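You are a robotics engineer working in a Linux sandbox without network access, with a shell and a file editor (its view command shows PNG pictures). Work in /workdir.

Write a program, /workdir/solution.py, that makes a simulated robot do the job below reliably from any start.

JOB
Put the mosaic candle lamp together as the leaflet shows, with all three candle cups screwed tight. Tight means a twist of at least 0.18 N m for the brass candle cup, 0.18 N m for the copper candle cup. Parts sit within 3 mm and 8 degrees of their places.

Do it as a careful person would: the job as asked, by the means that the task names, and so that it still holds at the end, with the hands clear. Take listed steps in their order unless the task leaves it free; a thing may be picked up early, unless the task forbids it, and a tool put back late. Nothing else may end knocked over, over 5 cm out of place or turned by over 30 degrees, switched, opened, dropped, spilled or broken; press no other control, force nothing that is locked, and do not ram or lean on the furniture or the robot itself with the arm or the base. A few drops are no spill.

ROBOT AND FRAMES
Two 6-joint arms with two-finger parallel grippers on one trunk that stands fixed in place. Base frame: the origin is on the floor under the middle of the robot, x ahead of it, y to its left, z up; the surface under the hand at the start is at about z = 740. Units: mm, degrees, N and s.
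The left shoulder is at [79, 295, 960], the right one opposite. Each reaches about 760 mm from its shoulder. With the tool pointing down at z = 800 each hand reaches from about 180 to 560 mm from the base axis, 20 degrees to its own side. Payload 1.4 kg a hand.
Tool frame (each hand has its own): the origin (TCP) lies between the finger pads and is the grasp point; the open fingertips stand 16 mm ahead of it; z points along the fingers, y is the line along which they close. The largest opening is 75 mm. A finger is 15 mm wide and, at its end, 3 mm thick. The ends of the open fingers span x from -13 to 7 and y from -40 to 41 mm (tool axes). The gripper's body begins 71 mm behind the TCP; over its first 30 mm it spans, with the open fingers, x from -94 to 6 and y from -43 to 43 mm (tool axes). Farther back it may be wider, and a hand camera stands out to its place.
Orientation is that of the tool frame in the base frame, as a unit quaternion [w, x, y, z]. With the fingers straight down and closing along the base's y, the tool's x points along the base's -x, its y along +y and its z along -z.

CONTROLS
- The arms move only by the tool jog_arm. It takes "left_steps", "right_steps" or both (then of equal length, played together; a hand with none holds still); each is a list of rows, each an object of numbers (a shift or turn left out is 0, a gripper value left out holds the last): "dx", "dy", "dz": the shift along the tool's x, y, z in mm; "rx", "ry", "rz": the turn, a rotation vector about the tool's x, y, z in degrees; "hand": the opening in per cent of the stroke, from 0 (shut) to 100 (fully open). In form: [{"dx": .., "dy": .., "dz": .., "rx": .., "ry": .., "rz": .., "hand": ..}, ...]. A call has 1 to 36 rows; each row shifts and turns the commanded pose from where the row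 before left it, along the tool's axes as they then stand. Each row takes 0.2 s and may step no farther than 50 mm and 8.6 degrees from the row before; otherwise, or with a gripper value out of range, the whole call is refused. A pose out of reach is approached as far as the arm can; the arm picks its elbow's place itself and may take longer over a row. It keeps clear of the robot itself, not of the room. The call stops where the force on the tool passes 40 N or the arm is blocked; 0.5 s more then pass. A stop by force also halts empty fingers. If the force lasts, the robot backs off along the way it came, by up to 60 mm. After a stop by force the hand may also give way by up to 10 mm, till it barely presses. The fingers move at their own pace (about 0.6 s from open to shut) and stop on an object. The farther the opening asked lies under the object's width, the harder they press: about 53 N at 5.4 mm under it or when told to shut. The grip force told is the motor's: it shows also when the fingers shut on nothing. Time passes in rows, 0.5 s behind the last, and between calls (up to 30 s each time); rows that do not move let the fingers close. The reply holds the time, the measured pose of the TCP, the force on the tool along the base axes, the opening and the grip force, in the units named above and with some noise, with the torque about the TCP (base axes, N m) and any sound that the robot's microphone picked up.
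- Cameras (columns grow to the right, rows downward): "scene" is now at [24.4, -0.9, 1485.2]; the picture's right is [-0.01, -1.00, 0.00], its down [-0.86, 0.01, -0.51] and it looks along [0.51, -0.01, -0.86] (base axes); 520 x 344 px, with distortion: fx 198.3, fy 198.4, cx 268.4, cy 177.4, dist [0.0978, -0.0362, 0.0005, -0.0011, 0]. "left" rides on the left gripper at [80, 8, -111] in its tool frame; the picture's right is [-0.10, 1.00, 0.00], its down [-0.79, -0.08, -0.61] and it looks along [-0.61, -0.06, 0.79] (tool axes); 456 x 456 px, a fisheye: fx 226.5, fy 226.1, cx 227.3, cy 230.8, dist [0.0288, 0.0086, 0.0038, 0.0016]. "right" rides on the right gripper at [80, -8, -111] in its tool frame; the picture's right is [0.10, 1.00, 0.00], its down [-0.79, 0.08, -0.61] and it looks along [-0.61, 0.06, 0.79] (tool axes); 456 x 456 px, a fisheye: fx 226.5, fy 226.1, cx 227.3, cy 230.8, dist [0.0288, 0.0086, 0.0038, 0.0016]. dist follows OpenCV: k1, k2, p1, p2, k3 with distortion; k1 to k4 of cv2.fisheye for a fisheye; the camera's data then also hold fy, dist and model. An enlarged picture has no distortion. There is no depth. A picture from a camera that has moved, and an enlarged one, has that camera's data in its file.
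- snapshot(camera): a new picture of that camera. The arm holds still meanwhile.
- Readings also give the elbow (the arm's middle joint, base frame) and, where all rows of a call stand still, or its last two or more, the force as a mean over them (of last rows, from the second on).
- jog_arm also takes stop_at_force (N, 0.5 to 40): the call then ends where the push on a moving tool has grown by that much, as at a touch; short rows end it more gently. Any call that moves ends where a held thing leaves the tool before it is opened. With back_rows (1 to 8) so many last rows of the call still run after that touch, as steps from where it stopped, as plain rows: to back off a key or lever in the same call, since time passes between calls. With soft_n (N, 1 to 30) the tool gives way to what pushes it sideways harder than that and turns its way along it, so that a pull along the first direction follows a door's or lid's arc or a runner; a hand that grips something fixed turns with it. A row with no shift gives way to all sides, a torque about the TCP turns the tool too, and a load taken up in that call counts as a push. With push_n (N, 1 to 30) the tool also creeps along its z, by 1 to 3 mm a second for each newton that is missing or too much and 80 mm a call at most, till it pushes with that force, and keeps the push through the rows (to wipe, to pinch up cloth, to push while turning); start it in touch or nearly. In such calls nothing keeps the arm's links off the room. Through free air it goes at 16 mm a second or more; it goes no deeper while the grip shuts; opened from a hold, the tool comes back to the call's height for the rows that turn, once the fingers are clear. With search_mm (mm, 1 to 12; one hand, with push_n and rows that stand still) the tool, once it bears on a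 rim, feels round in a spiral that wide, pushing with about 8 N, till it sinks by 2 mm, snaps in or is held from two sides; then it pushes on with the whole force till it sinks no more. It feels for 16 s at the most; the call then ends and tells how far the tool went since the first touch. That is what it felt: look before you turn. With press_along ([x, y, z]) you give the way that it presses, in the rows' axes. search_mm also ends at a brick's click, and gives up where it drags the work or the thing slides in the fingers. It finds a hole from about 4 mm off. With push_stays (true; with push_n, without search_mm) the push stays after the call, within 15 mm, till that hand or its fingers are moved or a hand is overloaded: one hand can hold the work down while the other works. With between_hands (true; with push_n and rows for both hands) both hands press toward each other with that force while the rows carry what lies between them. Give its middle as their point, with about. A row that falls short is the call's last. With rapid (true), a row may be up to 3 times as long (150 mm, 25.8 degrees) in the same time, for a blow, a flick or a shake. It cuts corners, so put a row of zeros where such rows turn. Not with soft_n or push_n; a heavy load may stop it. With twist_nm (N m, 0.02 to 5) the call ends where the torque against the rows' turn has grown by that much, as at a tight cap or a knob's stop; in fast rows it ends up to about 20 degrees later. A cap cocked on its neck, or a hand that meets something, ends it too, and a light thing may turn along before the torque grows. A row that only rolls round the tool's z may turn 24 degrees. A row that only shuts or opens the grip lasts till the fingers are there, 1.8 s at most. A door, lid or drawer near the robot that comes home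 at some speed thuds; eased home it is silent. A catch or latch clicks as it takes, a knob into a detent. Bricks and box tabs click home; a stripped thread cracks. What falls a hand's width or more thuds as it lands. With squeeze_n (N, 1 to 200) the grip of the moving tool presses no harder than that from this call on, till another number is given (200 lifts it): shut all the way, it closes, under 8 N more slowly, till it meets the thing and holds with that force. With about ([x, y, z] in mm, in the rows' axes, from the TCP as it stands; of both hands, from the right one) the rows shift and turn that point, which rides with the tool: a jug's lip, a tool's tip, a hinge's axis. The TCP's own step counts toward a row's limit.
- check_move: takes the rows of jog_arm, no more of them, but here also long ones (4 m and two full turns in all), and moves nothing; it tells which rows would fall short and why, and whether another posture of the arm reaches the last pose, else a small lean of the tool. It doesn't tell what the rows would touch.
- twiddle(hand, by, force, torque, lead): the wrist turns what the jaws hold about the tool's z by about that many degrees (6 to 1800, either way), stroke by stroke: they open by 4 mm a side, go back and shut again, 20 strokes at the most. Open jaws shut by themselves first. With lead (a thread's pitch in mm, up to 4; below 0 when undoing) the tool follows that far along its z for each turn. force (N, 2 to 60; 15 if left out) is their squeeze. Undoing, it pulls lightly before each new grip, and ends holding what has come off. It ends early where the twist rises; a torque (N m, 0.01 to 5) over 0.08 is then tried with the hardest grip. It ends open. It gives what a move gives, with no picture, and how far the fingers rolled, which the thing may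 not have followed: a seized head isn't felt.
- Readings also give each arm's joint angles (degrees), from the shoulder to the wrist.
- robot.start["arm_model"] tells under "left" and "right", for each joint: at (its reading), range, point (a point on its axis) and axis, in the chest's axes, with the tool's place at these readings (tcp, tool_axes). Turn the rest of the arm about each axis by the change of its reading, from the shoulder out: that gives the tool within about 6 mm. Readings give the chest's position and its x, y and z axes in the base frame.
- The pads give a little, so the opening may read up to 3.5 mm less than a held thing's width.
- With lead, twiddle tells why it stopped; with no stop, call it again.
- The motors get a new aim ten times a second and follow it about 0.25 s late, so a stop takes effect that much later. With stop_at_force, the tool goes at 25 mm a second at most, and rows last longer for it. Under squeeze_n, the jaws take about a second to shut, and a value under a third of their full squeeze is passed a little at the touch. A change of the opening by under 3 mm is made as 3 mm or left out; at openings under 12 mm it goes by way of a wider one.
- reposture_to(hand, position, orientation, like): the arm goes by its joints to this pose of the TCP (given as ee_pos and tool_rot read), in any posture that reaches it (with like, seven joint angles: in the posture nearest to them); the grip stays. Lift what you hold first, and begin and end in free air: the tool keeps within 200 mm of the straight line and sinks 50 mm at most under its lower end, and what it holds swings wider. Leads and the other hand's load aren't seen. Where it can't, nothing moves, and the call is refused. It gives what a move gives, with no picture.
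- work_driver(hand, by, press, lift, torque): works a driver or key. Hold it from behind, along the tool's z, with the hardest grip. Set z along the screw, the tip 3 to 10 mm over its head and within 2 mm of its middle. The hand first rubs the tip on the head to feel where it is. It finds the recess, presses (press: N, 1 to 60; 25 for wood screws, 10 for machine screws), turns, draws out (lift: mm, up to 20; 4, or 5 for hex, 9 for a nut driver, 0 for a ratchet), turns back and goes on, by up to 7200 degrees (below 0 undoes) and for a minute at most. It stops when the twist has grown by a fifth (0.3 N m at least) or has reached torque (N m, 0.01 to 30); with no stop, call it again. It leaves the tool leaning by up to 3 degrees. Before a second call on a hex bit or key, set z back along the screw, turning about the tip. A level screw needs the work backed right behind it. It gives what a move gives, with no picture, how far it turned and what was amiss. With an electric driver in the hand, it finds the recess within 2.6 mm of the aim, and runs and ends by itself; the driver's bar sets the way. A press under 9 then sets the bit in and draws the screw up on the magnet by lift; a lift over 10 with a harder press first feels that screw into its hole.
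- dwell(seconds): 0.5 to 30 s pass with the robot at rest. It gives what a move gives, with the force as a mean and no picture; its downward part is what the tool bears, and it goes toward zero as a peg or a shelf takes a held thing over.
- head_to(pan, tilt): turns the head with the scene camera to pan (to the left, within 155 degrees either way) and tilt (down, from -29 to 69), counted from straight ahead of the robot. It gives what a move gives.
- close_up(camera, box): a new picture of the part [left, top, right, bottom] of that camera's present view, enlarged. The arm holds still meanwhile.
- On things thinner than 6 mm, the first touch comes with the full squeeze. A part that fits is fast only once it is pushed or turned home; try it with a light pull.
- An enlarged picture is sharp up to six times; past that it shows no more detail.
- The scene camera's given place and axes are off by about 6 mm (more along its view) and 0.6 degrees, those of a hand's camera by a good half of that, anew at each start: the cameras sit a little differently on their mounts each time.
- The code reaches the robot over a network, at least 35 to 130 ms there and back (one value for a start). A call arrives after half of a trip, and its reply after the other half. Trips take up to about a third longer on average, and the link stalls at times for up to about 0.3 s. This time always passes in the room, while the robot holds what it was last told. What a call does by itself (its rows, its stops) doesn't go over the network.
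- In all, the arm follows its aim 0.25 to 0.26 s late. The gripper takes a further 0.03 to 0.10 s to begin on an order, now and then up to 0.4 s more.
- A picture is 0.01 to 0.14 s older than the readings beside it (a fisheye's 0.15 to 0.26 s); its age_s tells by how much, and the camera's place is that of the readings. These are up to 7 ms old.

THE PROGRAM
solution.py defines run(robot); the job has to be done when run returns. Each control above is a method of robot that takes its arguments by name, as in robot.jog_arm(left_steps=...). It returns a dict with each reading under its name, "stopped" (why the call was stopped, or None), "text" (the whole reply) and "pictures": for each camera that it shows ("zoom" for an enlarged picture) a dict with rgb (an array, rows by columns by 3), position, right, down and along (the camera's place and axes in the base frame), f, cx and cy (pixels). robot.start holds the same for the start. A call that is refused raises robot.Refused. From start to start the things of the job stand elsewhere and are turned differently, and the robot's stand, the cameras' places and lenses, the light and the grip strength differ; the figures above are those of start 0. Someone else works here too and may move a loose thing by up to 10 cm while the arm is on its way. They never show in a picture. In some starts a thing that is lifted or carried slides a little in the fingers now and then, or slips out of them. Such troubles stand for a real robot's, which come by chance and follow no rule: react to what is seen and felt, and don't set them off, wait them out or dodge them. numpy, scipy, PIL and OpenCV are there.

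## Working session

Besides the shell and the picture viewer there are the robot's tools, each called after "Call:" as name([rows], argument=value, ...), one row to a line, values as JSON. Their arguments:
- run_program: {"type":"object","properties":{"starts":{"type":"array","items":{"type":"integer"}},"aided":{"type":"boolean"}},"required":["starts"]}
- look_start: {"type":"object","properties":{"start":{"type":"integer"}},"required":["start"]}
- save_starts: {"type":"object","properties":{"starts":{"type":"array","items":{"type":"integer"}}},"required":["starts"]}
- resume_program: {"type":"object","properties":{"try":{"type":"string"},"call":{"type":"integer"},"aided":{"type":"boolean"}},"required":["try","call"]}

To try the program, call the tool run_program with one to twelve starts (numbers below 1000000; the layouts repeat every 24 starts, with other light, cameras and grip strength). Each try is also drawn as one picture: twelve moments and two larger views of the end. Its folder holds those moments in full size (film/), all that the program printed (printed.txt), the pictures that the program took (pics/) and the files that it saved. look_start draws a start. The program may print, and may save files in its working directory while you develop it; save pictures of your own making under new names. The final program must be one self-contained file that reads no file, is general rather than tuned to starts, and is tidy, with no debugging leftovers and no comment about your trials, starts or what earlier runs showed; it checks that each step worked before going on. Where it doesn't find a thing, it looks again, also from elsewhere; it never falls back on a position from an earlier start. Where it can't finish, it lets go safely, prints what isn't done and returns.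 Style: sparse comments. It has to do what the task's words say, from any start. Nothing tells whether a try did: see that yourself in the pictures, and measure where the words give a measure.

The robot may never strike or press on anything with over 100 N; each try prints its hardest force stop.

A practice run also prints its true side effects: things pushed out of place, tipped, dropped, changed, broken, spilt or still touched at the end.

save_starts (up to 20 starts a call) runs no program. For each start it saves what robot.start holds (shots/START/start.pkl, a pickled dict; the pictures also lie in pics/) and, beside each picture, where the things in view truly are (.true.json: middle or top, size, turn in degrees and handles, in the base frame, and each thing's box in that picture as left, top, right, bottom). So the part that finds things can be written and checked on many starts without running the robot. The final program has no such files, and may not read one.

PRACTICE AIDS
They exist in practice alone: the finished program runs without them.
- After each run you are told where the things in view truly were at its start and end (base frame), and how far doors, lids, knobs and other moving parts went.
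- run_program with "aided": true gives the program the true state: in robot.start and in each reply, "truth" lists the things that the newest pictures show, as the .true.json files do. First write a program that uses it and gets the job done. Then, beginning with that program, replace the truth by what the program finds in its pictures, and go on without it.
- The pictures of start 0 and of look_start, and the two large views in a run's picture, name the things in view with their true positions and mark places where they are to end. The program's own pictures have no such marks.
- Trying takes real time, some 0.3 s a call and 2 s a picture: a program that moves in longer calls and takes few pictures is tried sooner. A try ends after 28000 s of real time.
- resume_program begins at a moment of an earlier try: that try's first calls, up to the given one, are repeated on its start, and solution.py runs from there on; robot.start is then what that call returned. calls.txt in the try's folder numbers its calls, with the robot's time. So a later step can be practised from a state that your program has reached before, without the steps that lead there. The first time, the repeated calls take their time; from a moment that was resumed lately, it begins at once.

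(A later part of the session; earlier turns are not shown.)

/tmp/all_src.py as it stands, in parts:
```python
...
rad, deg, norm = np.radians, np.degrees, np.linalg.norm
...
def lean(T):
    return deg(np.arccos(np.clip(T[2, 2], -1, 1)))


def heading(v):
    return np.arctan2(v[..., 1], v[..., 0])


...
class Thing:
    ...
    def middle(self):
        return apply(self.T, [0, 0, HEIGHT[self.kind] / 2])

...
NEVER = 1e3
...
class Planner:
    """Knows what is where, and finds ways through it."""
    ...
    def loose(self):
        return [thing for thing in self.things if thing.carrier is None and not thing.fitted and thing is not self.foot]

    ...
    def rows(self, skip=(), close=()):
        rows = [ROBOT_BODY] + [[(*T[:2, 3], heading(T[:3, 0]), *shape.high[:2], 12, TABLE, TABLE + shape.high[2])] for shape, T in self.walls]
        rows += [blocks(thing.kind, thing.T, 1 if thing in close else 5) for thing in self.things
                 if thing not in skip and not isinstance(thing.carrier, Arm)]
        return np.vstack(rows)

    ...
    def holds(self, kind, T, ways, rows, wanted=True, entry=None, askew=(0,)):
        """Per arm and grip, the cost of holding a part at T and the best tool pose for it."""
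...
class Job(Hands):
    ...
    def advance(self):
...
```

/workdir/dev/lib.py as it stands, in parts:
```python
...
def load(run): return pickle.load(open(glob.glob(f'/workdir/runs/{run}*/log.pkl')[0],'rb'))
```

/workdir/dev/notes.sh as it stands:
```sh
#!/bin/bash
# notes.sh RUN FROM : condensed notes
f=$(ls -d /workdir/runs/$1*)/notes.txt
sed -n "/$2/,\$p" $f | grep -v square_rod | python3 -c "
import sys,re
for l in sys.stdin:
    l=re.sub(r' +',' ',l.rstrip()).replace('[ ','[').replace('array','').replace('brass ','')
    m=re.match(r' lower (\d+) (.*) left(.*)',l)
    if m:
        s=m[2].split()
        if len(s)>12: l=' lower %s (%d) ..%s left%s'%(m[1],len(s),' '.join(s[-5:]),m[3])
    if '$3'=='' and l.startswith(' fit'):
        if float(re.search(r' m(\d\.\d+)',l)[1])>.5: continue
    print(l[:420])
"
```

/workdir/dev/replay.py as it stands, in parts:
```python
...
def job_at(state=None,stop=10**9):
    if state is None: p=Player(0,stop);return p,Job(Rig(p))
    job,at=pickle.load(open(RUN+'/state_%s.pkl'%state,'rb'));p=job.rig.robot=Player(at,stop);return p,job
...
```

Call:
run_program(starts=[0,1,6,9,10,11,12,13], aided=true)

```text
start 0: the program ran to its end; ended at 2232 s after 1545 calls; force stops 0; side effects: none; picture: runs/028_start0/film.png
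truly, at the start (base frame, mm): lamp foot middle [551.0, 66.0, 826.0], turned 158.0 degrees; brass bell middle [315.0, 102.0, 753.0], turned -36.0 degrees; painted ball middle [444.0, 223.0, 762.0], turned 76.0 degrees; arm bar middle [638.0, 380.0, 752.0], turned 91.0 degrees; brass column middle [314.0, -72.0, 762.0], turned -115.0 degrees; drip pan middle [412.0, 447.0, 746.0], turned 72.0 degrees; short candle middle [414.0, -78.0, 761.0], turned -155.0 degrees; blue mosaic shade middle [577.0, -92.0, 780.0], turned 2.0 degrees; drip pan middle [262.0, 261.0, 746.0], turned 96.0 degrees; short candle middle [423.0, 157.0, 761.0], turned -99.0 degrees; blue mosaic shade middle [693.0, -252.0, 780.0], turned -42.0 degrees; drip pan middle [567.0, 275.0, 746.0], turned -1.0 degrees; short candle middle [382.0, -320.0, 761.0], turned 63.0 degrees; red mosaic shade middle [491.0, -124.0, 780.0], turned -101.0 degrees; brass candle cup middle [672.0, -86.0, 754.0], turned 140.0 degrees; brass candle cup middle [673.0, -160.0, 754.0], turned 72.0 degrees
truly, at the end (base frame, mm): lamp foot middle [249.0, -4.0, 826.0], turned 157.0 degrees; brass bell middle [249.0, -4.0, 785.0], turned 10.0 degrees; painted ball middle [249.0, -4.0, 820.0], turned 41.0 degrees; arm bar middle [249.0, -4.0, 854.0], turned -112.0 degrees; brass column middle [249.0, -5.0, 876.0], turned -163.0 degrees; drip pan middle [284.0, 84.0, 860.0], turned -160.0 degrees; short candle middle [249.0, -4.0, 940.0], turned -177.0 degrees; blue mosaic shade middle [286.0, 84.0, 898.0], turned 19.0 degrees; drip pan middle [213.0, -92.0, 860.0], turned -127.0 degrees; short candle middle [284.0, 84.0, 895.0], turned -61.0 degrees; blue mosaic shade middle [215.0, -92.0, 898.0], turned -43.0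 degrees; drip pan middle [249.0, -4.0, 905.0], turned -53.0 degrees; short candle middle [214.0, -92.0, 895.0], turned 81.0 degrees; red mosaic shade middle [249.0, -3.0, 943.0], turned -74.0 degrees; brass candle cup middle [284.0, 84.0, 875.0], turned 155.0 degrees; brass candle cup middle [213.0, -92.0, 875.0], turned -17.0 degrees

start 1: the program ran to its end; ended at 1955 s after 1383 calls; force stops 0; side effects: none; picture: runs/028_start1/film.png
truly, at the start (base frame, mm): lamp foot middle [688.0, -194.0, 826.0], turned -141.0 degrees; brass bell middle [382.0, 365.0, 753.0], turned 95.0 degrees; painted ball middle [362.0, 16.0, 762.0], turned 30.0 degrees; arm bar middle [547.0, -4.0, 752.0], turned -161.0 degrees; brass column middle [503.0, -190.0, 762.0], turned 169.0 degrees; drip pan middle [571.0, 206.0, 746.0], turned -105.0 degrees; short candle middle [477.0, -248.0, 761.0], turned -159.0 degrees; blue mosaic shade middle [660.0, -363.0, 780.0], turned 51.0 degrees; drip pan middle [420.0, 148.0, 746.0], turned -40.0 degrees; short candle middle [656.0, 87.0, 761.0], turned -127.0 degrees; blue mosaic shade middle [333.0, -77.0, 780.0], turned -178.0 degrees; drip pan middle [536.0, 304.0, 746.0], turned 9.0 degrees; short candle middle [489.0, -509.0, 761.0], turned 160.0 degrees; red mosaic shade middle [549.0, -479.0, 780.0], turned -175.0 degrees; brass candle cup middle [531.0, -314.0, 754.0], turned 137.0 degrees; brass candle cup middle [489.0, -408.0, 754.0], turned 119.0 degrees
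truly, at the end (base frame, mm): lamp foot middle [274.0, -20.0, 826.0], turned -100.0 degrees; brass bell middle [274.0, -21.0, 785.0], turned -143.0 degrees; painted ball middle [274.0, -19.0, 820.0], turned -70.0 degrees; arm bar middle [274.0, -20.0, 854.0], turned 79.0 degrees; brass column middle [273.0, -20.0, 876.0], turned 147.0 degrees; drip pan middle [274.0, -21.0, 905.0], turned 172.0 degrees; short candle middle [273.0, -20.0, 940.0], turned -58.0 degrees; blue mosaic shade middle [292.0, 73.0, 898.0], turned 110.0 degrees; drip pan middle [256.0, -113.0, 860.0], turned -20.0 degrees; short candle middle [291.0, 73.0, 895.0], turned -157.0 degrees; blue mosaic shade middle [256.0, -111.0, 898.0], turned 101.0 degrees; drip pan middle [292.0, 73.0, 860.0], turned -43.0 degrees; short candle middle [256.0, -113.0, 895.0], turned 151.0 degrees; red mosaic shade middle [274.0, -19.0, 943.0], turned -136.0 degrees

start 6: the program ran to its end; ended at 2100 s after 1421 calls; force stops 0; side effects: none; picture: runs/028_start6/film.png
truly, at the start (base frame, mm): lamp foot middle [486.0, -92.0, 826.0], turned 1.0 degrees; brass bell middle [335.0, -97.0, 753.0], turned -1.0 degrees; painted ball middle [451.0, 141.0, 762.0], turned -153.0 degrees; arm bar middle [256.0, 271.0, 752.0], turned 114.0 degrees; brass column middle [444.0, 364.0, 762.0], turned -109.0 degrees; drip pan middle [500.0, 263.0, 746.0], turned -177.0 degrees; short candle middle [746.0, -141.0, 761.0], turned 73.0 degrees; blue mosaic shade middle [653.0, -181.0, 780.0], turned 141.0 degrees; drip pan middle [594.0, 143.0, 746.0], turned -33.0 degrees; short candle middle [479.0, 28.0, 761.0], turned -6.0 degrees; blue mosaic shade middle [662.0, -458.0, 780.0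], turned 9.0 degrees; drip pan middle [595.0, 281.0, 746.0], turned -49.0 degrees; short candle middle [405.0, -313.0, 761.0], turned 113.0 degrees; red mosaic shade middle [477.0, -233.0, 780.0], turned -103.0 degrees; brass candle cup middle [269.0, -378.0, 754.0], turned -22.0 degrees; brass candle cup middle [568.0, -202.0, 754.0], turned -76.0 degrees
truly, at the end (base frame, mm): lamp foot middle [277.0, 13.0, 826.0], turned 6.0 degrees; brass bell middle [277.0, 14.0, 785.0], turned -131.0 degrees; painted ball middle [278.0, 13.0, 820.0], turned -180.0 degrees; arm bar middle [277.0, 13.0, 854.0], turned 97.0 degrees; brass column middle [277.0, 13.0, 876.0], turned 101.0 degrees; drip pan middle [277.0, 13.0, 905.0], turned 168.0 degrees; short candle middle [277.0, 13.0, 940.0], turned 171.0 degrees; blue mosaic shade middle [266.0, 108.0, 898.0], turned -157.0 degrees; drip pan middle [289.0, -81.0, 860.0], turned -125.0 degrees; short candle middle [265.0, 107.0, 895.0], turned 42.0 degrees; blue mosaic shade middle [289.0, -80.0, 898.0], turned 136.0 degrees; drip pan middle [265.0, 108.0, 860.0], turned -135.0 degrees; short candle middle [290.0, -81.0, 895.0], turned 130.0 degrees; red mosaic shade middle [277.0, 14.0, 943.0], turned -8.0 degrees; brass candle cup middle [289.0, -81.0, 875.0], turned 165.0 degrees; brass candle cup middle [265.0, 107.0, 875.0], turned -125.0 degrees

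start 9: the program ran to its end; ended at 1840 s after 1287 calls; force stops 0; side effects: none; picture: runs/028_start9/film.png
truly, at the start (base frame, mm): lamp foot middle [502.0, 68.0, 826.0], turned -92.0 degrees; brass bell middle [442.0, -106.0, 753.0], turned -115.0 degrees; painted ball middle [311.0, 68.0, 762.0], turned 147.0 degrees; arm bar middle [534.0, 197.0, 752.0], turned 169.0 degrees; brass column middle [615.0, -22.0, 762.0], turned 72.0 degrees; drip pan middle [395.0, 459.0, 746.0], turned 17.0 degrees; short candle middle [651.0, -258.0, 761.0], turned -99.0 degrees; blue mosaic shade middle [727.0, 59.0, 780.0], turned 43.0 degrees; drip pan middle [350.0, 216.0, 746.0], turned -129.0 degrees; short candle middle [576.0, -201.0, 761.0], turned -102.0 degrees; blue mosaic shade middle [727.0, -356.0, 780.0], turned -49.0 degrees; drip pan middle [566.0, 322.0, 746.0], turned -29.0 degrees; short candle middle [384.0, -197.0, 761.0], turned -85.0 degrees; red mosaic shade middle [704.0, -55.0, 780.0], turned -66.0 degrees; brass candle cup middle [629.0, -165.0, 754.0], turned 43.0 degrees; brass candle cup middle [356.0, -28.0, 754.0], turned -167.0 degrees
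truly, at the end (base frame, mm): lamp foot middle [298.0, 17.0, 826.0], turned -122.0 degrees; brass bell middle [299.0, 18.0, 785.0], turned 72.0 degrees; painted ball middle [299.0, 18.0, 820.0], turned 174.0 degrees; arm bar middle [299.0, 17.0, 854.0], turned -121.0 degrees; brass column middle [299.0, 17.0, 876.0], turned -178.0 degrees; drip pan middle [349.0, 98.0, 860.0], turned -85.0 degrees; short candle middle [249.0, -64.0, 895.0], turned -63.0 degrees; blue mosaic shade middle [350.0, 96.0, 898.0], turned 120.0 degrees; drip pan middle [249.0, -64.0, 860.0], turned 29.0 degrees; short candle middle [298.0, 18.0, 940.0], turned -2.0 degrees; blue mosaic shade middle [250.0, -62.0, 898.0], turned -51.0 degrees; drip pan middle [299.0, 17.0, 905.0], turned -98.0 degrees; short candle middle [348.0, 98.0, 895.0], turned -56.0 degrees; red mosaic shade middle [299.0, 16.0, 943.0], turned -18.0 degrees; brass candle cup middle [348.0, 98.0, 875.0], turned -91.0 degrees; brass candle cup middle [249.0, -64.0, 875.0], turned 95.0 degrees

start 10: the program ran to its end; ended at 900 s after 668 calls; force stops 0; side effects: none; picture: runs/028_start10/film.png
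truly, at the start (base frame, mm): lamp foot middle [507.0, 37.0, 826.0], turned -90.0 degrees; brass bell middle [391.0, 26.0, 753.0], turned 73.0 degrees; painted ball middle [525.0, 210.0, 762.0], turned -29.0 degrees; arm bar middle [546.0, 409.0, 752.0], turned -33.0 degrees; brass column middle [643.0, 185.0, 762.0], turned 26.0 degrees; drip pan middle [302.0, 27.0, 746.0], turned -174.0 degrees; short candle middle [382.0, -51.0, 761.0], turned 77.0 degrees; blue mosaic shade middle [577.0, -118.0, 780.0], turned 11.0 degrees; drip pan middle [667.0, 83.0, 746.0], turned -28.0 degrees; short candle middle [723.0, 10.0, 761.0], turned -120.0 degrees; blue mosaic shade middle [570.0, -225.0, 780.0], turned 83.0 degrees; drip pan middle [320.0, 319.0, 746.0], turned 151.0 degrees; short candle middle [477.0, -178.0, 761.0], turned 12.0 degrees; red mosaic shade middle [509.0, -456.0, 780.0], turned 6.0 degrees; brass candle cup middle [650.0, -213.0, 754.0], turned 122.0 degrees; brass candle cup middle [492.0, -293.0, 754.0], turned -62.0 degrees
truly, at the end (base frame, mm): lamp foot middle [279.0, 44.0, 826.0], turned -92.0 degrees; brass bell middle [279.0, 44.0, 785.0], turned -68.0 degrees; painted ball middle [279.0, 45.0, 820.0], turned -59.0 degrees; arm bar middle [279.0, 45.0, 854.0], turned -92.0 degrees; drip pan middle [279.0, 45.0, 905.0], turned -175.0 degrees; short candle middle [382.0, -51.0, 761.0], turned 77.0 degrees; blue mosaic shade middle [577.0, -118.0, 780.0], turned 11.0 degrees; drip pan middle [275.0, -50.0, 860.0], turned 150.0 degrees; short candle middle [723.0, 10.0, 761.0], turned -120.0 degrees; blue mosaic shade middle [345.0, -359.0, 780.0], turned 92.0 degrees; drip pan middle [283.0, 139.0, 860.0], turned -42.0 degrees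; short candle middle [477.0, -178.0, 761.0], turned 12.0 degrees; red mosaic shade middle [509.0, -456.0, 780.0], turned 6.0 degrees; brass candle cup middle [650.0, -213.0, 754.0], turned 122.0 degrees; brass candle cup middle [265.0, -299.0, 757.0], turned 60.0 degrees; copper candle cup middle [383.0, -243.0, 754.0], turned -103.0 degrees

start 11: the program ran to its end; ended at 1882 s after 1295 calls; force stops 0; side effects: none; picture: runs/028_start11/film.png
truly, at the start (base frame, mm): lamp foot middle [683.0, 82.0, 826.0], turned 162.0 degrees; brass bell middle [282.0, 163.0, 753.0], turned -60.0 degrees; painted ball middle [445.0, 365.0, 762.0], turned -90.0 degrees; arm bar middle [642.0, 320.0, 752.0], turned -98.0 degrees; brass column middle [367.0, 559.0, 762.0], turned -134.0 degrees; drip pan middle [535.0, 472.0, 746.0], turned -68.0 degrees; short candle middle [390.0, 220.0, 761.0], turned 17.0 degrees; blue mosaic shade middle [320.0, 28.0, 780.0], turned 93.0 degrees; drip pan middle [550.0, 365.0, 746.0], turned 35.0 degrees; short candle middle [570.0, -329.0, 761.0], turned -83.0 degrees; blue mosaic shade middle [431.0, 56.0, 780.0], turned 155.0 degrees; drip pan middle [478.0, 265.0, 746.0], turned 11.0 degrees; short candle middle [374.0, -208.0, 761.0], turned -105.0 degrees; red mosaic shade middle [599.0, -240.0, 780.0], turned -122.0 degrees; brass candle cup middle [508.0, -103.0, 754.0], turned 0.0 degrees; brass candle cup middle [508.0, -175.0, 754.0], turned -93.0 degrees
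truly, at the end (base frame, mm): lamp foot middle [270.0, 23.0, 826.0], turned 119.0 degrees; brass bell middle [269.0, 23.0, 785.0], turned -1.0 degrees; painted ball middle [269.0, 23.0, 820.0], turned -152.0 degrees; arm bar middle [270.0, 23.0, 854.0], turned -61.0 degrees; brass column middle [270.0, 23.0, 876.0], turned 96.0 degrees; drip pan middle [224.0, 106.0, 860.0], turned 8.0 degrees; short candle middle [224.0, 106.0, 895.0], turned 147.0 degrees; blue mosaic shade middle [226.0, 106.0, 898.0], turned -139.0 degrees; drip pan middle [270.0, 24.0, 905.0], turned -25.0 degrees; short candle middle [317.0, -59.0, 895.0], turned -42.0 degrees; blue mosaic shade middle [318.0, -61.0, 898.0], turned -115.0 degrees; drip pan middle [317.0, -60.0, 860.0], turned -29.0 degrees; short candle middle [270.0, 23.0, 940.0], turned -136.0 degrees; red mosaic shade middle [270.0, 25.0, 943.0], turned -93.0 degrees; brass candle cup middle [317.0, -60.0, 875.0], turned 2.0 degrees

start 12: the program ran to its end; ended at 1938 s after 1344 calls; force stops 0; side effects: none; picture: runs/028_start12/film.png
truly, at the start (base frame, mm): lamp foot middle [468.0, -16.0, 826.0], turned -172.0 degrees; brass bell middle [313.0, -78.0, 753.0], turned 78.0 degrees; painted ball middle [465.0, 241.0, 762.0], turned 11.0 degrees; arm bar middle [657.0, 146.0, 752.0], turned -93.0 degrees; brass column middle [604.0, 39.0, 762.0], turned 170.0 degrees; drip pan middle [478.0, 153.0, 746.0], turned 142.0 degrees; short candle middle [422.0, -235.0, 761.0], turned 27.0 degrees; blue mosaic shade middle [564.0, -469.0, 780.0], turned 95.0 degrees; drip pan middle [337.0, 185.0, 746.0], turned 119.0 degrees; short candle middle [627.0, -117.0, 761.0], turned 40.0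 degrees; blue mosaic shade middle [718.0, -166.0, 780.0], turned 100.0 degrees; drip pan middle [440.0, 393.0, 746.0], turned -97.0 degrees; short candle middle [296.0, -231.0, 761.0], turned 1.0 degrees; red mosaic shade middle [713.0, -326.0, 780.0], turned 91.0 degrees; brass candle cup middle [570.0, -195.0, 754.0], turned 16.0 degrees; brass candle cup middle [488.0, -154.0, 754.0], turned 175.0 degrees
truly, at the end (base frame, mm): lamp foot middle [275.0, -17.0, 826.0], turned -173.0 degrees; brass bell middle [275.0, -17.0, 785.0], turned 15.0 degrees; painted ball middle [275.0, -17.0, 820.0], turned -16.0 degrees; arm bar middle [274.0, -17.0, 854.0], turned -83.0 degrees; brass column middle [274.0, -17.0, 876.0], turned 89.0 degrees; drip pan middle [285.0, -111.0, 860.0], turned 101.0 degrees; short candle middle [286.0, -111.0, 895.0], turned -126.0 degrees; blue mosaic shade middle [287.0, -111.0, 898.0], turned 91.0 degrees; drip pan middle [275.0, -17.0, 905.0], turned 141.0 degrees; short candle middle [263.0, 77.0, 895.0], turned 156.0 degrees; blue mosaic shade middle [263.0, 77.0, 898.0], turned 107.0 degrees; drip pan middle [263.0, 77.0, 860.0], turned 22.0 degrees; short candle middle [275.0, -17.0, 940.0], turned -32.0 degrees; red mosaic shade middle [276.0, -17.0, 943.0], turned 158.0 degrees; brass candle cup middle [263.0, 77.0, 875.0], turned -155.0 degrees

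start 13: the program ran to its end; ended at 1882 s after 1373 calls; force stops 0; side effects: none; picture: runs/028_start13/film.png
truly, at the start (base frame, mm): lamp foot middle [348.0, 58.0, 826.0], turned 21.0 degrees; brass bell middle [637.0, 71.0, 753.0], turned -96.0 degrees; painted ball middle [481.0, 258.0, 762.0], turned -154.0 degrees; arm bar middle [577.0, 235.0, 752.0], turned -91.0 degrees; brass column middle [382.0, 188.0, 762.0], turned 35.0 degrees; drip pan middle [558.0, 465.0, 746.0], turned -15.0 degrees; short candle middle [527.0, -183.0, 761.0], turned 17.0 degrees; blue mosaic shade middle [746.0, 110.0, 780.0], turned -9.0 degrees; drip pan middle [346.0, 336.0, 746.0], turned -77.0 degrees; short candle middle [562.0, -224.0, 761.0], turned 154.0 degrees; blue mosaic shade middle [626.0, -123.0, 780.0], turned 131.0 degrees; drip pan middle [550.0, -24.0, 746.0], turned -63.0 degrees; short candle middle [628.0, -2.0, 761.0], turned -47.0 degrees; red mosaic shade middle [392.0, -373.0, 780.0], turned -126.0 degrees; brass candle cup middle [514.0, -278.0, 754.0], turned -140.0 degrees; brass candle cup middle [289.0, -102.0, 754.0], turned -100.0 degrees
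truly, at the end (base frame, mm): lamp foot middle [269.0, 46.0, 826.0], turned -22.0 degrees; brass bell middle [270.0, 45.0, 785.0], turned 113.0 degrees; painted ball middle [269.0, 46.0, 820.0], turned 176.0 degrees; arm bar middle [269.0, 45.0, 854.0], turned -110.0 degrees; brass column middle [269.0, 46.0, 876.0], turned 45.0 degrees; drip pan middle [302.0, 134.0, 860.0], turned -102.0 degrees; short candle middle [269.0, 46.0, 940.0], turned 12.0 degrees; blue mosaic shade middle [303.0, 134.0, 898.0], turned -119.0 degrees; drip pan middle [269.0, 46.0, 905.0], turned -75.0 degrees; short candle middle [236.0, -43.0, 895.0], turned -138.0 degrees; blue mosaic shade middle [236.0, -44.0, 898.0], turned 171.0 degrees; drip pan middle [235.0, -44.0, 860.0], turned -7.0 degrees; red mosaic shade middle [270.0, 47.0, 943.0], turned -22.0 degrees
```

```bash
cd /workdir; grep -E "TROUBLE|CRASH|GAVE|DONE|STOP|SURVEY" runs/028_start*/notes.txt | cut -c10-150; for r in runs/028*; do echo $r $(grep -c seek $r/notes.txt); done; ls runs/028_start0; cat runs/028_start10/printed.txt | head
```

```text
start0/notes.txt:SURVEY 11 17 missing []
start0/notes.txt:TROUBLE 326 the hand does not get down to the brass bar
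start0/notes.txt:TROUBLE 344 the hand does not get down to the brass bar
start0/notes.txt:TROUBLE 362 the hand does not get down to the brass bar
start0/notes.txt:TROUBLE 367 the brass bar is not where it was
start0/notes.txt:SURVEY 378 17 missing []
start0/notes.txt:   STOP 411 jog_arm stopped in row 3 (left hand): it sank and bears again, or is held from two sides; the commanded pose is 
start0/notes.txt:TROUBLE 596 the brass cup lies the other way round
start0/notes.txt:TROUBLE 658 the brass cup sits badly in the hand
start0/notes.txt:SURVEY 696 17 missing []
start0/notes.txt:   STOP 816 jog_arm stopped in row 3 (left hand): it sank and bears again, or is held from two sides; the commanded pose is 
start0/notes.txt:DONE
start1/notes.txt:SURVEY 11 17 missing []
start1/notes.txt:TROUBLE 262 the brass bell is not where it was
start1/notes.txt:SURVEY 274 17 missing []
start1/notes.txt:TROUBLE 277 something has been moved
start1/notes.txt:SURVEY 288 17 missing []
start1/notes.txt:   STOP 488 jog_arm stopped in row 3 (right hand): it sank and bears again, or is held from two sides; the commanded pose is
start1/notes.txt:DONE
start10/notes.txt:SURVEY 11 17 missing []
start10/notes.txt:TROUBLE 667 no way to move the brass cup
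start10/notes.txt:TROUBLE 667 no way to move the brass cup
start10/notes.txt:TROUBLE 667 no way to move the brass cup
start10/notes.txt:TROUBLE 667 no way to move the brass cup
start10/notes.txt:TROUBLE 667 no way to move the brass cup
start10/notes.txt:TROUBLE 667 no way to move the brass cup
start10/notes.txt:TROUBLE 667 no way to move the brass cup
start10/notes.txt:TROUBLE 667 no way to move the brass cup
start10/notes.txt:TROUBLE 667 no way to move the brass cup
start10/notes.txt:TROUBLE 667 no way to move the brass cup
start10/notes.txt:TROUBLE 667 no way to move the brass cup
start10/notes.txt:TROUBLE 667 no way to move the brass cup
start10/notes.txt:TROUBLE 667 no way to move the brass cup
start10/notes.txt:TROUBLE 667 no way to move the brass cup
start10/notes.txt:TROUBLE 667 no way to move the brass cup
start10/notes.txt:TROUBLE 667 no way to move the brass cup
start10/notes.txt:GAVE UP no way to move the brass cup
start11/notes.txt:SURVEY 11 17 missing []
start11/notes.txt:   STOP 406 jog_arm stopped in row 3 (left hand): it sank and bears again, or is held from two sides; the commanded pose is
start11/notes.txt:DONE
start12/notes.txt:SURVEY 11 17 missing []
start12/notes.txt:   STOP 239 jog_arm stopped in row 3 (left hand): it sank and bears again, or is held from two sides; the commanded pose is
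start12/notes.txt:   STOP 557 jog_arm stopped in row 3 (left hand): it sank and bears again, or is held from two sides; the commanded pose is
start12/notes.txt:   STOP 579 jog_arm stopped in row 7 (right hand): the held thing left the tool; the commanded pose is now the measured one
start12/notes.txt:TROUBLE 579 the brass cup has slipped
start12/notes.txt:SURVEY 589 17 missing []
start12/notes.txt:TROUBLE 931 the copper cup lies the other way round
start12/notes.txt:DONE
start13/notes.txt:SURVEY 11 17 missing []
start13/notes.txt:DONE
start6/notes.txt:SURVEY 11 17 missing []
start6/notes.txt:   STOP 319 jog_arm stopped in row 3 (left hand): it sank and bears again, or is held from two sides; the commanded pose is 
start6/notes.txt:   STOP 345 jog_arm stopped in row 10 (left hand): the held thing left the tool; the commanded pose is now the measured one
start6/notes.txt:TROUBLE 345 the brass column has slipped
start6/notes.txt:SURVEY 357 17 missing []
start6/notes.txt:TROUBLE 918 the copper cup lies the other way round
start6/notes.txt:DONE
start9/notes.txt:SURVEY 11 17 missing []
start9/notes.txt:DONE
runs/028_start0 2
runs/028_start1 1
runs/028_start10 0
runs/028_start11 2
runs/028_start12 3
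runs/028_start13 0
runs/028_start6 2
runs/028_start9 0
calls.txt
film
film.png
fits
log.pkl
notes.txt
pics
printed.txt
solution.py
state_00.pkl
state_00u0.pkl
state_00u1.pkl
state_00u2.pkl
state_01.pkl
state_02.pkl
state_03.pkl
state_04.pkl
state_05.pkl
state_06.pkl
state_07.pkl
state_07s.pkl
state_08.pkl
state_08s.pkl
state_09.pkl
state_09s.pkl
state_10.pkl
state_11.pkl
state_12.pkl
state_13.pkl
state_14.pkl
state_15.pkl
state_16.pkl
```

View /workdir/runs/028_start10/film.png

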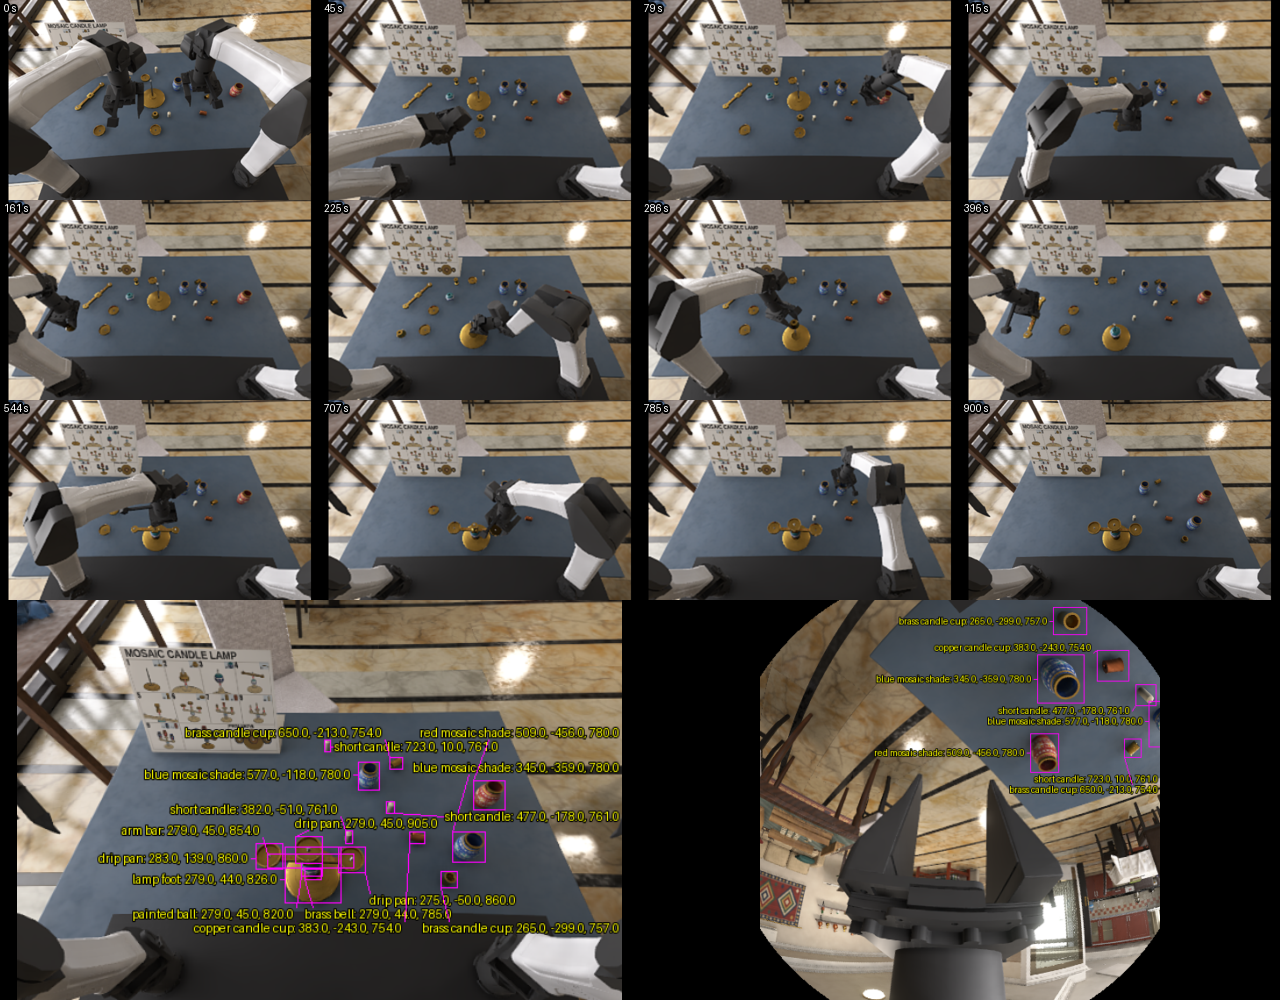

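```bash
cd /workdir && dev/notes.sh 028_start10 "CHECKPOINT 07" | head -30; cat > /tmp/p10.py <<'EOF'
import sys;sys.argv=['x','028_start10'];sys.path.insert(0,'/workdir/dev')
from replay import *
p,job=job_at('07')
c=Planner.carry
def carry(s,t,target=None,entry=None,keep_out=()):
    r=c(s,t,target,entry,keep_out);print(p.i,'carry',t,t.middle.round(),target is not None,r and (r.cost,r.final,r.goal[:3,3]));return r
Planner.carry=carry
cr=Planner.crowding
def crowding(s,t):
    r=cr(s,t);print('crowd',[str(x) for x in r[0]],r[1] is None);return r
Planner.crowding=crowding
try:
    job.advance()
except Trouble as e: print(e)
job.rig.robot=None;pickle.dump(job,open('/tmp/j10.pkl','wb'))
EOF
python3 /tmp/p10.py
```

```text
CHECKPOINT 07 call 603
TAKE 603 blue shade [570. -226. 780.] right 10/15 > 20/15 [340. -360. 740.] w 60 cost 15
 lower 615 4.0/4.7 2.4/1.4 2.0/2.1 left -1.1 miss [1.13 0.39 -1.05 0.01 -0.36 -0.01] F [0.2, -0.2, 0.2]
 took gap 56.8 truth (([-0.1, 0.3, 0. ]), 83.0, 0)
 seat True gap 56.8 mid [2.91 0.01 -2.51] lean 0.4
 seat True gap 56.8 mid [2.94 -0.09 -2.51] lean 0.6
 seat True gap 56.8 mid [3.09 -0.19 -2.31] lean 0.3
 lower 631 3.0/3.8 3.0/2.9 3.0/3.0 3.0/3.2 3.0/1.6 3.0/0.8 -6.4/-1.4 left 6.5 miss [1.43 1.18 6.5 -0.15 -0.35 0.05] F [1.0, 0.5, -2.3]
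 set blue shade truth (([3. , 0.4, 0. ]), 92.0, 0)
TAKE 634 cup [489. -294. 754.] right -64/48 > 59/-39 [260. -300. 740.] w 27 cost 15
 fit 0636_196_facing_right cup m0.32 n 200 s8 [-0.26 4.93 -0.31 -0.13 -0.06 -1.11]
 lower 647 4.0/3.5 4.0/4.3 2.0/2.1 left -1.3 miss [-0.18 -0.26 -1.28 0.16 0.07 0.06] F [-0.2, 0.2, 1.3]
 took gap 26.4 truth (([3.7, -1.2, 0.4]), -81.0, 88)
 seat True gap 26.4 mid [-3.79 0.16 11.61] lean 87.8
 seat True gap 26.4 mid [-3.99 -0.12 11.81] lean 2.0
 seat True gap 26.4 mid [-3.89 -0.2 11.84] lean 0.3
 lower 664 3.0/3.2 3.0/3.3 3.0/2.8 3.0/3.7 3.0/0.4 3.0/-0.2 -5.7/-0.8 left 7.8 miss [-0.37 -0.56 7.77 -0.08 -0.47 -0.07] F [1.1, 0.4, -1.8]
 set cup truth (([4.5, 0.9, 0. ]), 60.0, 0)
TROUBLE 667 no way to move the cup
TROUBLE 667 no way to move the cup
TROUBLE 667 no way to move the cup
TROUBLE 667 no way to move the cup
TROUBLE 667 no way to move the cup
TROUBLE 667 no way to move the cup
TROUBLE 667 no way to move the cup
TROUBLE 667 no way to move the cup
TROUBLE 667 no way to move the cup
TROUBLE 667 no way to move the cup
TROUBLE 667 no way to move the cup
TROUBLE 667 no way to move the cup
603 carry brass cup [ 650. -215.  754.] True None
crowd ['blue shade', 'brass cup'] False
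603 carry blue shade [ 570. -226.  780.] False (np.float64(15.137917078834718), False, array([ 340., -360.,  740.]))
634 carry brass cup [ 489. -294.  754.] False (np.float64(14.894399550993285), False, array([ 260., -300.,  740.]))
667 carry brass cup [ 649. -215.  754.] True None
crowd [] False
no way to move the brass cup
```

```bash
cd /workdir && cat > /tmp/p10b.py <<'EOF'
import sys;sys.path.insert(0,'/workdir/dev')
from lib import *
import lib
sys.modules['__main__'].__dict__.update(lib.__dict__)
job=pickle.load(open('/tmp/j10.pkl','rb'))
for t in job.things: print(t,t.middle.round(),round(lean(t.T)),deg(heading(t.T[:3,2])).round())
t=max([t for t in job.loose() if t.kind=='cup'],key=lambda t:t.T[0,3])
ways=job.ways(t);rows=job.rows([t])
def tl(T): return '%d/%d'%(deg(heading(-T[:3,0])),-deg(np.arcsin(T[2,0])))
for name,R,ask in (('straight',rows,(0,)),('skew',rows,(0,-10,10,-20,20)),('free',job.rows(job.loose()),(0,-20,20))):
    c,tools=job.holds('cup',t.T,ways,R,askew=ask)
    print(name,[(a,g,c[a,g].round(1),tl(tools[a,g]),ways[g].width) for a,g in np.argwhere(c<NEVER)])
spots=job.spots(t,())
print(len(spots))
for T in spots:
    c,_=job.holds('cup',T,ways,rows);print(T[:3,3].round(),round(lean(T)),[(int(a),int(g)) for a,g in np.argwhere(c<NEVER) if g>=13])
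EOF
python3 /tmp/p10b.py | sed 's/np.int64//g;s/np.float64//g' | cut -c1-330
```

```text
red shade [ 506. -458.  780.] 0 0.0
white candle [731.   8. 764.] 0 0.0
white candle [ 476. -179.  764.] 0 0.0
white candle [381. -51. 764.] 0 0.0
brass column [277.  47. 876.] 0 0.0
brass foot [277.  47. 826.] 0 0.0
brass pan [283. 141. 860.] 0 0.0
blue shade [ 577. -119.  780.] 0 0.0
brass pan [277.  47. 905.] 0 0.0
copper cup [ 381. -243.  754.] 88 76.0
brass pan [273. -49. 860.] 0 0.0
brass bell [277.  47. 785.] 0 0.0
blue shade [ 342. -360.  780.] 0 0.0
brass cup [ 649. -215.  754.] 88 -60.0
painted ball [277.  47. 820.] 0 0.0
brass bar [278.  46. 854.] 0 0.0
brass cup [ 261. -300.  757.] 0 0.0
straight [((1), (43), (2.5), '32/44', (34.0)), ((1), (45), (2.5), '33/53', (34.0))]
skew [((1), (43), (2.5), '32/44', (34.0)), ((1), (45), (2.5), '33/53', (34.0))]
free [((1), (12), (8.9), '-39/52', 27), ((1), (31), (7.1), '-39/48', 27), ((1), (33), (7.1), '-39/54', 27), ((1), (43), (2.5), '32/44', (34.0)), ((1), (45), (2.5), '33/53', (34.0))]
56
[340. 240. 740.] 0 [(0, 22), (0, 24), (0, 26), (0, 27), (0, 28), (0, 29), (0, 30), (0, 32), (0, 34), (0, 36), (1, 22), (1, 24), (1, 26), (1, 27), (1, 28), (1, 29), (1, 30), (1, 32)]
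[ 300. -180.  740.] 0 [(0, 22), (0, 24), (0, 26), (0, 28), (0, 34), (0, 36), (1, 26), (1, 28), (1, 29), (1, 32), (1, 34), (1, 36)]
[400. 200. 740.] 0 [(0, 22), (0, 24), (0, 26), (0, 27), (0, 28), (0, 29), (0, 30), (0, 32), (0, 34), (0, 36), (1, 22), (1, 24), (1, 26), (1, 28)]
[280. 280. 740.] 0 [(0, 24), (0, 26), (0, 27), (0, 28), (0, 29), (0, 30), (0, 32), (0, 34), (0, 36), (1, 28)]
[400. 280. 740.] 0 [(0, 22), (0, 24), (0, 26), (0, 27), (0, 28), (0, 29), (0, 30), (0, 32), (0, 34), (0, 36), (1, 22), (1, 24)]
[340. 320. 740.] 0 [(0, 22), (0, 24), (0, 26), (0, 27), (0, 28), (0, 29), (0, 30), (0, 32), (0, 34), (0, 36)]
[ 360. -140.  740.] 0 [(0, 22), (0, 24), (0, 26), (0, 28), (1, 22), (1, 24), (1, 26), (1, 28), (1, 36)]
[460. 240. 740.] 0 [(0, 22), (0, 24), (0, 26), (0, 27), (0, 28), (0, 29), (0, 30), (0, 32), (0, 34), (0, 36), (1, 22), (1, 24)]
[440. 140. 740.] 0 [(0, 22), (0, 24), (0, 26), (0, 27), (0, 28), (0, 29), (0, 30), (0, 32), (0, 34), (0, 36), (1, 22), (1, 24), (1, 26), (1, 27), (1, 28), (1, 29), (1, 30), (1, 32), (1, 34), (1, 36)]
[ 460. -300.  740.] 0 [(1, 22), (1, 24), (1, 26), (1, 27), (1, 28), (1, 29), (1, 30), (1, 32), (1, 34), (1, 36)]
[400. 360. 740.] 0 [(0, 22), (0, 24), (0, 26), (0, 27), (0, 28), (0, 29), (0, 30), (0, 32), (0, 34), (0, 36)]
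[280. 360. 740.] 0 [(0, 24), (0, 26), (0, 27), (0, 28), (0, 29), (0, 30), (0, 32), (0, 34), (0, 36)]
[460. 320. 740.] 0 [(0, 22), (0, 24), (0, 26), (0, 27), (0, 28), (0, 29), (0, 30), (0, 32), (0, 34), (0, 36)]
[500. 180. 740.] 0 [(0, 22), (0, 24), (0, 26), (0, 27), (0, 28), (0, 29), (0, 30), (0, 32), (0, 34), (0, 36), (1, 22), (1, 24), (1, 26)]
[340. 400. 740.] 0 [(0, 22), (0, 24), (0, 26), (0, 27), (0, 28), (0, 29), (0, 30), (0, 32), (0, 34), (0, 36)]
[ 520. -260.  740.] 0 [(1, 22), (1, 24), (1, 26), (1, 28), (1, 29), (1, 30), (1, 32), (1, 34), (1, 36)]
[520. 280. 740.] 0 [(0, 22), (0, 24), (0, 26), (0, 27), (0, 28), (0, 29), (0, 30), (0, 32), (0, 34), (0, 36)]
[240. 220. 740.] 0 [(0, 24), (0, 26), (0, 27), (0, 28), (0, 29), (0, 30), (0, 32), (0, 34), (0, 36)]
[ 240. -220.  740.] 0 [(0, 22), (0, 24), (0, 26), (0, 27), (0, 28), (0, 29), (0, 30), (0, 32), (0, 34), (0, 36), (1, 24), (1, 26), (1, 27), (1, 28), (1, 29), (1, 30), (1, 32), (1, 34), (1, 36)]
[440.  60. 740.] 0 [(0, 22), (0, 24), (0, 26), (0, 27), (0, 28), (0, 29), (0, 30), (0, 32), (0, 34), (0, 36), (1, 22), (1, 24), (1, 26), (1, 27), (1, 28), (1, 29), (1, 30), (1, 32), (1, 34), (1, 36)]
[ 320. -280.  740.] 0 [(0, 22), (0, 24), (0, 26), (0, 28), (1, 22), (1, 24), (1, 26), (1, 28), (1, 32), (1, 34), (1, 36)]
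[500. 100. 740.] 0 [(0, 22), (0, 24), (0, 26), (0, 27), (0, 28), (0, 29), (0, 30), (0, 32), (0, 34), (0, 36), (1, 22), (1, 24), (1, 26), (1, 28), (1, 29), (1, 32), (1, 34), (1, 36)]
[460. -80. 740.] 0 [(0, 22), (0, 24), (0, 26), (0, 27), (0, 28), (0, 29), (0, 30), (0, 32), (0, 34), (0, 36), (1, 22), (1, 24), (1, 26), (1, 28), (1, 34), (1, 36)]
[460. 400. 740.] 0 [(0, 22), (0, 24), (0, 26), (0, 27), (0, 28), (0, 29), (0, 30), (0, 32), (0, 34), (0, 36)]
[ 520. -340.  740.] 0 [(1, 22), (1, 24), (1, 26), (1, 27), (1, 28), (1, 29), (1, 30), (1, 32), (1, 34), (1, 36)]
[400. 440. 740.] 0 [(0, 22), (0, 24), (0, 26), (0, 27), (0, 28), (0, 29), (0, 30), (0, 32), (0, 34), (0, 36)]
[331. 226. 753.] 88 [(0, 20), (0, 21), (0, 22), (0, 24), (0, 38), (0, 40)]
[348. 225. 753.] 88 [(0, 15), (0, 17), (0, 19), (0, 20), (0, 21), (0, 22), (0, 23), (0, 24), (0, 25), (0, 27), (0, 29), (0, 30), (0, 32), (0, 34), (0, 36), (0, 38), (0, 40), (1, 31), (1, 33)]
[357. 236. 753.] 88 [(0, 15), (0, 17), (0, 19), (0, 21), (0, 41), (0, 43)]
[353. 250. 753.] 88 [(0, 15), (0, 17), (0, 19), (0, 39), (0, 41), (0, 43)]
[338. 257. 753.] 88 [(0, 14), (0, 15), (0, 17), (0, 19), (0, 21), (0, 31), (0, 33), (0, 39), (0, 41)]
[323. 244. 753.] 88 [(0, 14), (0, 16), (0, 18), (0, 20), (0, 22), (0, 40), (0, 42)]
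[ 302. -197.  753.] 88 [(1, 16), (1, 17), (1, 18), (1, 19), (1, 38)]
[ 316. -187.  753.] 88 [(0, 41), (1, 17), (1, 19), (1, 38), (1, 40)]
[ 315. -172.  753.] 88 [(1, 15), (1, 17), (1, 19), (1, 39), (1, 40)]
[ 304. -163.  753.] 88 [(0, 14), (0, 16), (1, 20), (1, 21), (1, 23), (1, 25), (1, 30), (1, 32), (1, 34), (1, 36), (1, 39)]
[ 288. -168.  753.] 88 [(0, 16), (0, 39), (0, 40), (1, 16), (1, 18), (1, 19), (1, 20), (1, 21), (1, 39), (1, 41)]
[ 285. -188.  753.] 88 [(1, 18), (1, 20), (1, 22), (1, 38), (1, 41)]
[390. 186. 753.] 88 [(0, 16), (0, 18), (0, 20), (0, 21), (0, 22), (0, 24), (0, 38), (0, 40), (0, 42), (0, 44)]
[407. 184. 753.] 88 [(0, 15), (0, 17), (0, 19), (0, 20), (0, 21), (0, 22), (0, 23), (0, 24), (0, 25), (0, 27), (0, 29), (0, 30), (0, 32), (0, 34), (0, 36), (0, 38), (1, 15), (1, 33)]
[416. 195. 753.] 88 [(0, 17), (0, 19), (0, 21), (0, 23), (0, 25), (0, 27), (0, 30), (0, 38), (0, 39), (0, 40), (0, 41), (0, 42), (0, 43), (1, 42)]
[414. 209. 753.] 88 [(0, 15), (0, 17), (0, 19), (0, 39), (0, 41), (0, 43), (0, 45)]
[399. 217. 753.] 88 [(0, 14), (0, 15), (0, 16), (0, 17), (0, 18), (0, 19), (0, 20), (0, 21), (0, 22), (0, 24), (0, 31), (0, 33), (0, 39), (1, 25), (1, 27), (1, 29), (1, 30), (1, 32), (1, 34), (1, 36)]
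[384. 205. 753.] 88 [(0, 14), (0, 16), (0, 18), (0, 20), (0, 31), (0, 38), (0, 39), (0, 40), (0, 41), (0, 42)]
[273. 265. 753.] 88 [(0, 14), (0, 16), (0, 18), (0, 19), (0, 20), (0, 21), (0, 22), (0, 24), (0, 38), (1, 14)]
[290. 266. 753.] 88 [(0, 19), (0, 21), (0, 38)]
[297. 278. 753.] 88 [(0, 15), (0, 17), (0, 19), (0, 38), (0, 39), (0, 41)]
[292. 292. 753.] 88 [(0, 15), (0, 17), (0, 19), (0, 39)]
[276. 296. 753.] 88 [(0, 14), (0, 16), (0, 17), (0, 18), (0, 19), (0, 31), (0, 33), (0, 39)]
[263. 282. 753.] 88 [(0, 18), (0, 20), (0, 22), (0, 24), (0, 38), (0, 39), (0, 40)]
[393. 264. 753.] 88 [(0, 14), (0, 16), (0, 18), (0, 19), (0, 20), (0, 21), (0, 22), (0, 24), (0, 38), (0, 40), (0, 42)]
[410. 266. 753.] 88 [(0, 15), (0, 17), (0, 19), (0, 20), (0, 21), (0, 22), (0, 23), (0, 24), (0, 25), (0, 27), (0, 29), (0, 30), (0, 32), (0, 34), (0, 36), (0, 38), (0, 40)]
[417. 279. 753.] 88 [(0, 17), (0, 19), (0, 21), (0, 23), (0, 25), (0, 27), (0, 29), (0, 30), (0, 38), (0, 39), (0, 40), (0, 41), (0, 42), (0, 43)]
[412. 292. 753.] 88 [(0, 15), (0, 17), (0, 19), (0, 21), (0, 39), (0, 41), (0, 43), (0, 45)]
[395. 296. 753.] 88 [(0, 14), (0, 15), (0, 16), (0, 17), (0, 18), (0, 19), (0, 20), (0, 21), (0, 22), (0, 24), (0, 31), (0, 33), (0, 39), (0, 41), (0, 43), (0, 45)]
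[383. 281. 753.] 88 [(0, 14), (0, 16), (0, 18), (0, 20), (0, 38), (0, 39), (0, 40), (0, 41), (0, 42), (0, 43)]
```

```bash
cd /workdir && ls -la dev; grep TIMES runs/028*/notes.txt | cut -c1-260
```

```text
total 251500
drwxr-xr-x 3 agent agent     4096 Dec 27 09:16 .
drwxr-xr-x 9 agent agent     4096 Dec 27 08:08 ..
drwxr-xr-x 2 agent agent     4096 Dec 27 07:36 __pycache__
-rw-r--r-- 1 agent agent      925 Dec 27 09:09 alarm.py
-rw-r--r-- 1 agent agent      569 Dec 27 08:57 calls.py
-rw-r--r-- 1 agent agent    34798 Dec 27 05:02 cam2_009_start17.pkl
-rw-r--r-- 1 agent agent    35716 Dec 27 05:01 cam2_009_start4.pkl
-rw-r--r-- 1 agent agent 46316683 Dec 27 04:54 cam_008_start17.pkl
-rw-r--r-- 1 agent agent 15652121 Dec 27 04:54 cam_008_start2.pkl
-rw-r--r-- 1 agent agent 97634694 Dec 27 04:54 cam_009_start17.pkl
-rw-r--r-- 1 agent agent 97632191 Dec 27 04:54 cam_009_start4.pkl
-rw-r--r-- 1 agent agent      959 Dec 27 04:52 camfit.py
-rw-r--r-- 1 agent agent      985 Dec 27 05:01 camfit2.py
-rw-r--r-- 1 agent agent      822 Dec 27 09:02 creep.py
-rw-r--r-- 1 agent agent      960 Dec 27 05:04 ekftest.py
-rw-r--r-- 1 agent agent     2584 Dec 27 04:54 errfit.py
-rw-r--r-- 1 agent agent     3107 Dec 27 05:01 errfit2.py
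-rw-r--r-- 1 agent agent     2984 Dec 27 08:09 exp.py
-rw-r--r-- 1 agent agent     2452 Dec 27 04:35 kin.py
-rw-r--r-- 1 agent agent     4768 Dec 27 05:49 layout0.pkl
-rw-r--r-- 1 agent agent     4768 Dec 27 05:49 layout1.pkl
-rw-r--r-- 1 agent agent     4768 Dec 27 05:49 layout2.pkl
-rw-r--r-- 1 agent agent     4768 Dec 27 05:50 layout3.pkl
-rw-r--r-- 1 agent agent     4768 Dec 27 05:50 layout4.pkl
-rw-r--r-- 1 agent agent     4768 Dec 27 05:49 layout5.pkl
-rw-r--r-- 1 agent agent     4768 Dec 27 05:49 layout6.pkl
-rw-r--r-- 1 agent agent     4768 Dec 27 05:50 layout7.pkl
-rw-r--r-- 1 agent agent     4768 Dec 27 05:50 layout8.pkl
-rw-r--r-- 1 agent agent     4768 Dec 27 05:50 layout9.pkl
-rw-r--r-- 1 agent agent      819 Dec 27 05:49 layouts.py
-rw-r--r-- 1 agent agent     1664 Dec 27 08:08 lib.py
-rw-r--r-- 1 agent agent      893 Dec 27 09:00 lowers.py
-rw-r--r-- 1 agent agent     2118 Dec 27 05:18 mock.py
-rw-r--r-- 1 agent agent      572 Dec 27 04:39 mont.py
-rwxr-xr-x 1 agent agent      569 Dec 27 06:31 notes.sh
-rw-r--r-- 1 agent agent     3490 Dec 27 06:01 plantest.py
-rw-r--r-- 1 agent agent      769 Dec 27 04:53 prof.pkl
-rw-r--r-- 1 agent agent     2171 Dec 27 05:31 proffit.py
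-rw-r--r-- 1 agent agent     1549 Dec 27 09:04 replay.py
-rw-r--r-- 1 agent agent     4276 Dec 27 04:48 rig.py
-rw-r--r-- 1 agent agent     2270 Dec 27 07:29 scalefit.py
-rw-r--r-- 1 agent agent     1798 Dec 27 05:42 scantest.py
-rw-r--r-- 1 agent agent     2708 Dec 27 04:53 shapefit.py
-rw-r--r-- 1 agent agent     1883 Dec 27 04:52 shapes0.py
-rw-r--r-- 1 agent agent      396 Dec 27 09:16 smoke.py
-rw-r--r-- 1 agent agent     5511 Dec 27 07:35 trace_.py
-rw-r--r-- 1 agent agent     6459 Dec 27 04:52 vis0.py
runs/028_start0/notes.txt:TIMES total 3441 cpu 206 {'jog_arm': (1128, 2764), 'head_to': (3, 3), 'dwell': (3, 2), 'snapshot': (43, 53), 'close_up': (368, 372)}
runs/028_start1/notes.txt:TIMES total 3229 cpu 159 {'jog_arm': (995, 2634), 'head_to': (3, 3), 'dwell': (3, 3), 'snapshot': (40, 50), 'close_up': (342, 355)}
runs/028_start10/notes.txt:TIMES total 1576 cpu 192 {'jog_arm': (483, 1132), 'head_to': (1, 1), 'dwell': (1, 1), 'snapshot': (23, 31), 'close_up': (160, 178)}
runs/028_start11/notes.txt:TIMES total 2997 cpu 142 {'jog_arm': (951, 2449), 'head_to': (1, 1), 'dwell': (1, 1), 'snapshot': (31, 42), 'close_up': (311, 333)}
runs/028_start12/notes.txt:TIMES total 3098 cpu 161 {'jog_arm': (971, 2508), 'head_to': (2, 2), 'dwell': (2, 2), 'snapshot': (35, 44), 'close_up': (334, 345)}
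runs/028_start13/notes.txt:TIMES total 3099 cpu 153 {'jog_arm': (1008, 2542), 'head_to': (1, 1), 'dwell': (1, 1), 'snapshot': (37, 44), 'close_up': (326, 332)}
runs/028_start6/notes.txt:TIMES total 3313 cpu 184 {'jog_arm': (1025, 2666), 'head_to': (2, 3), 'dwell': (2, 2), 'snapshot': (43, 54), 'close_up': (349, 363)}
runs/028_start9/notes.txt:TIMES total 3035 cpu 141 {'jog_arm': (937, 2499), 'head_to': (1, 1), 'dwell': (1, 1), 'snapshot': (34, 43), 'close_up': (314, 321)}
```

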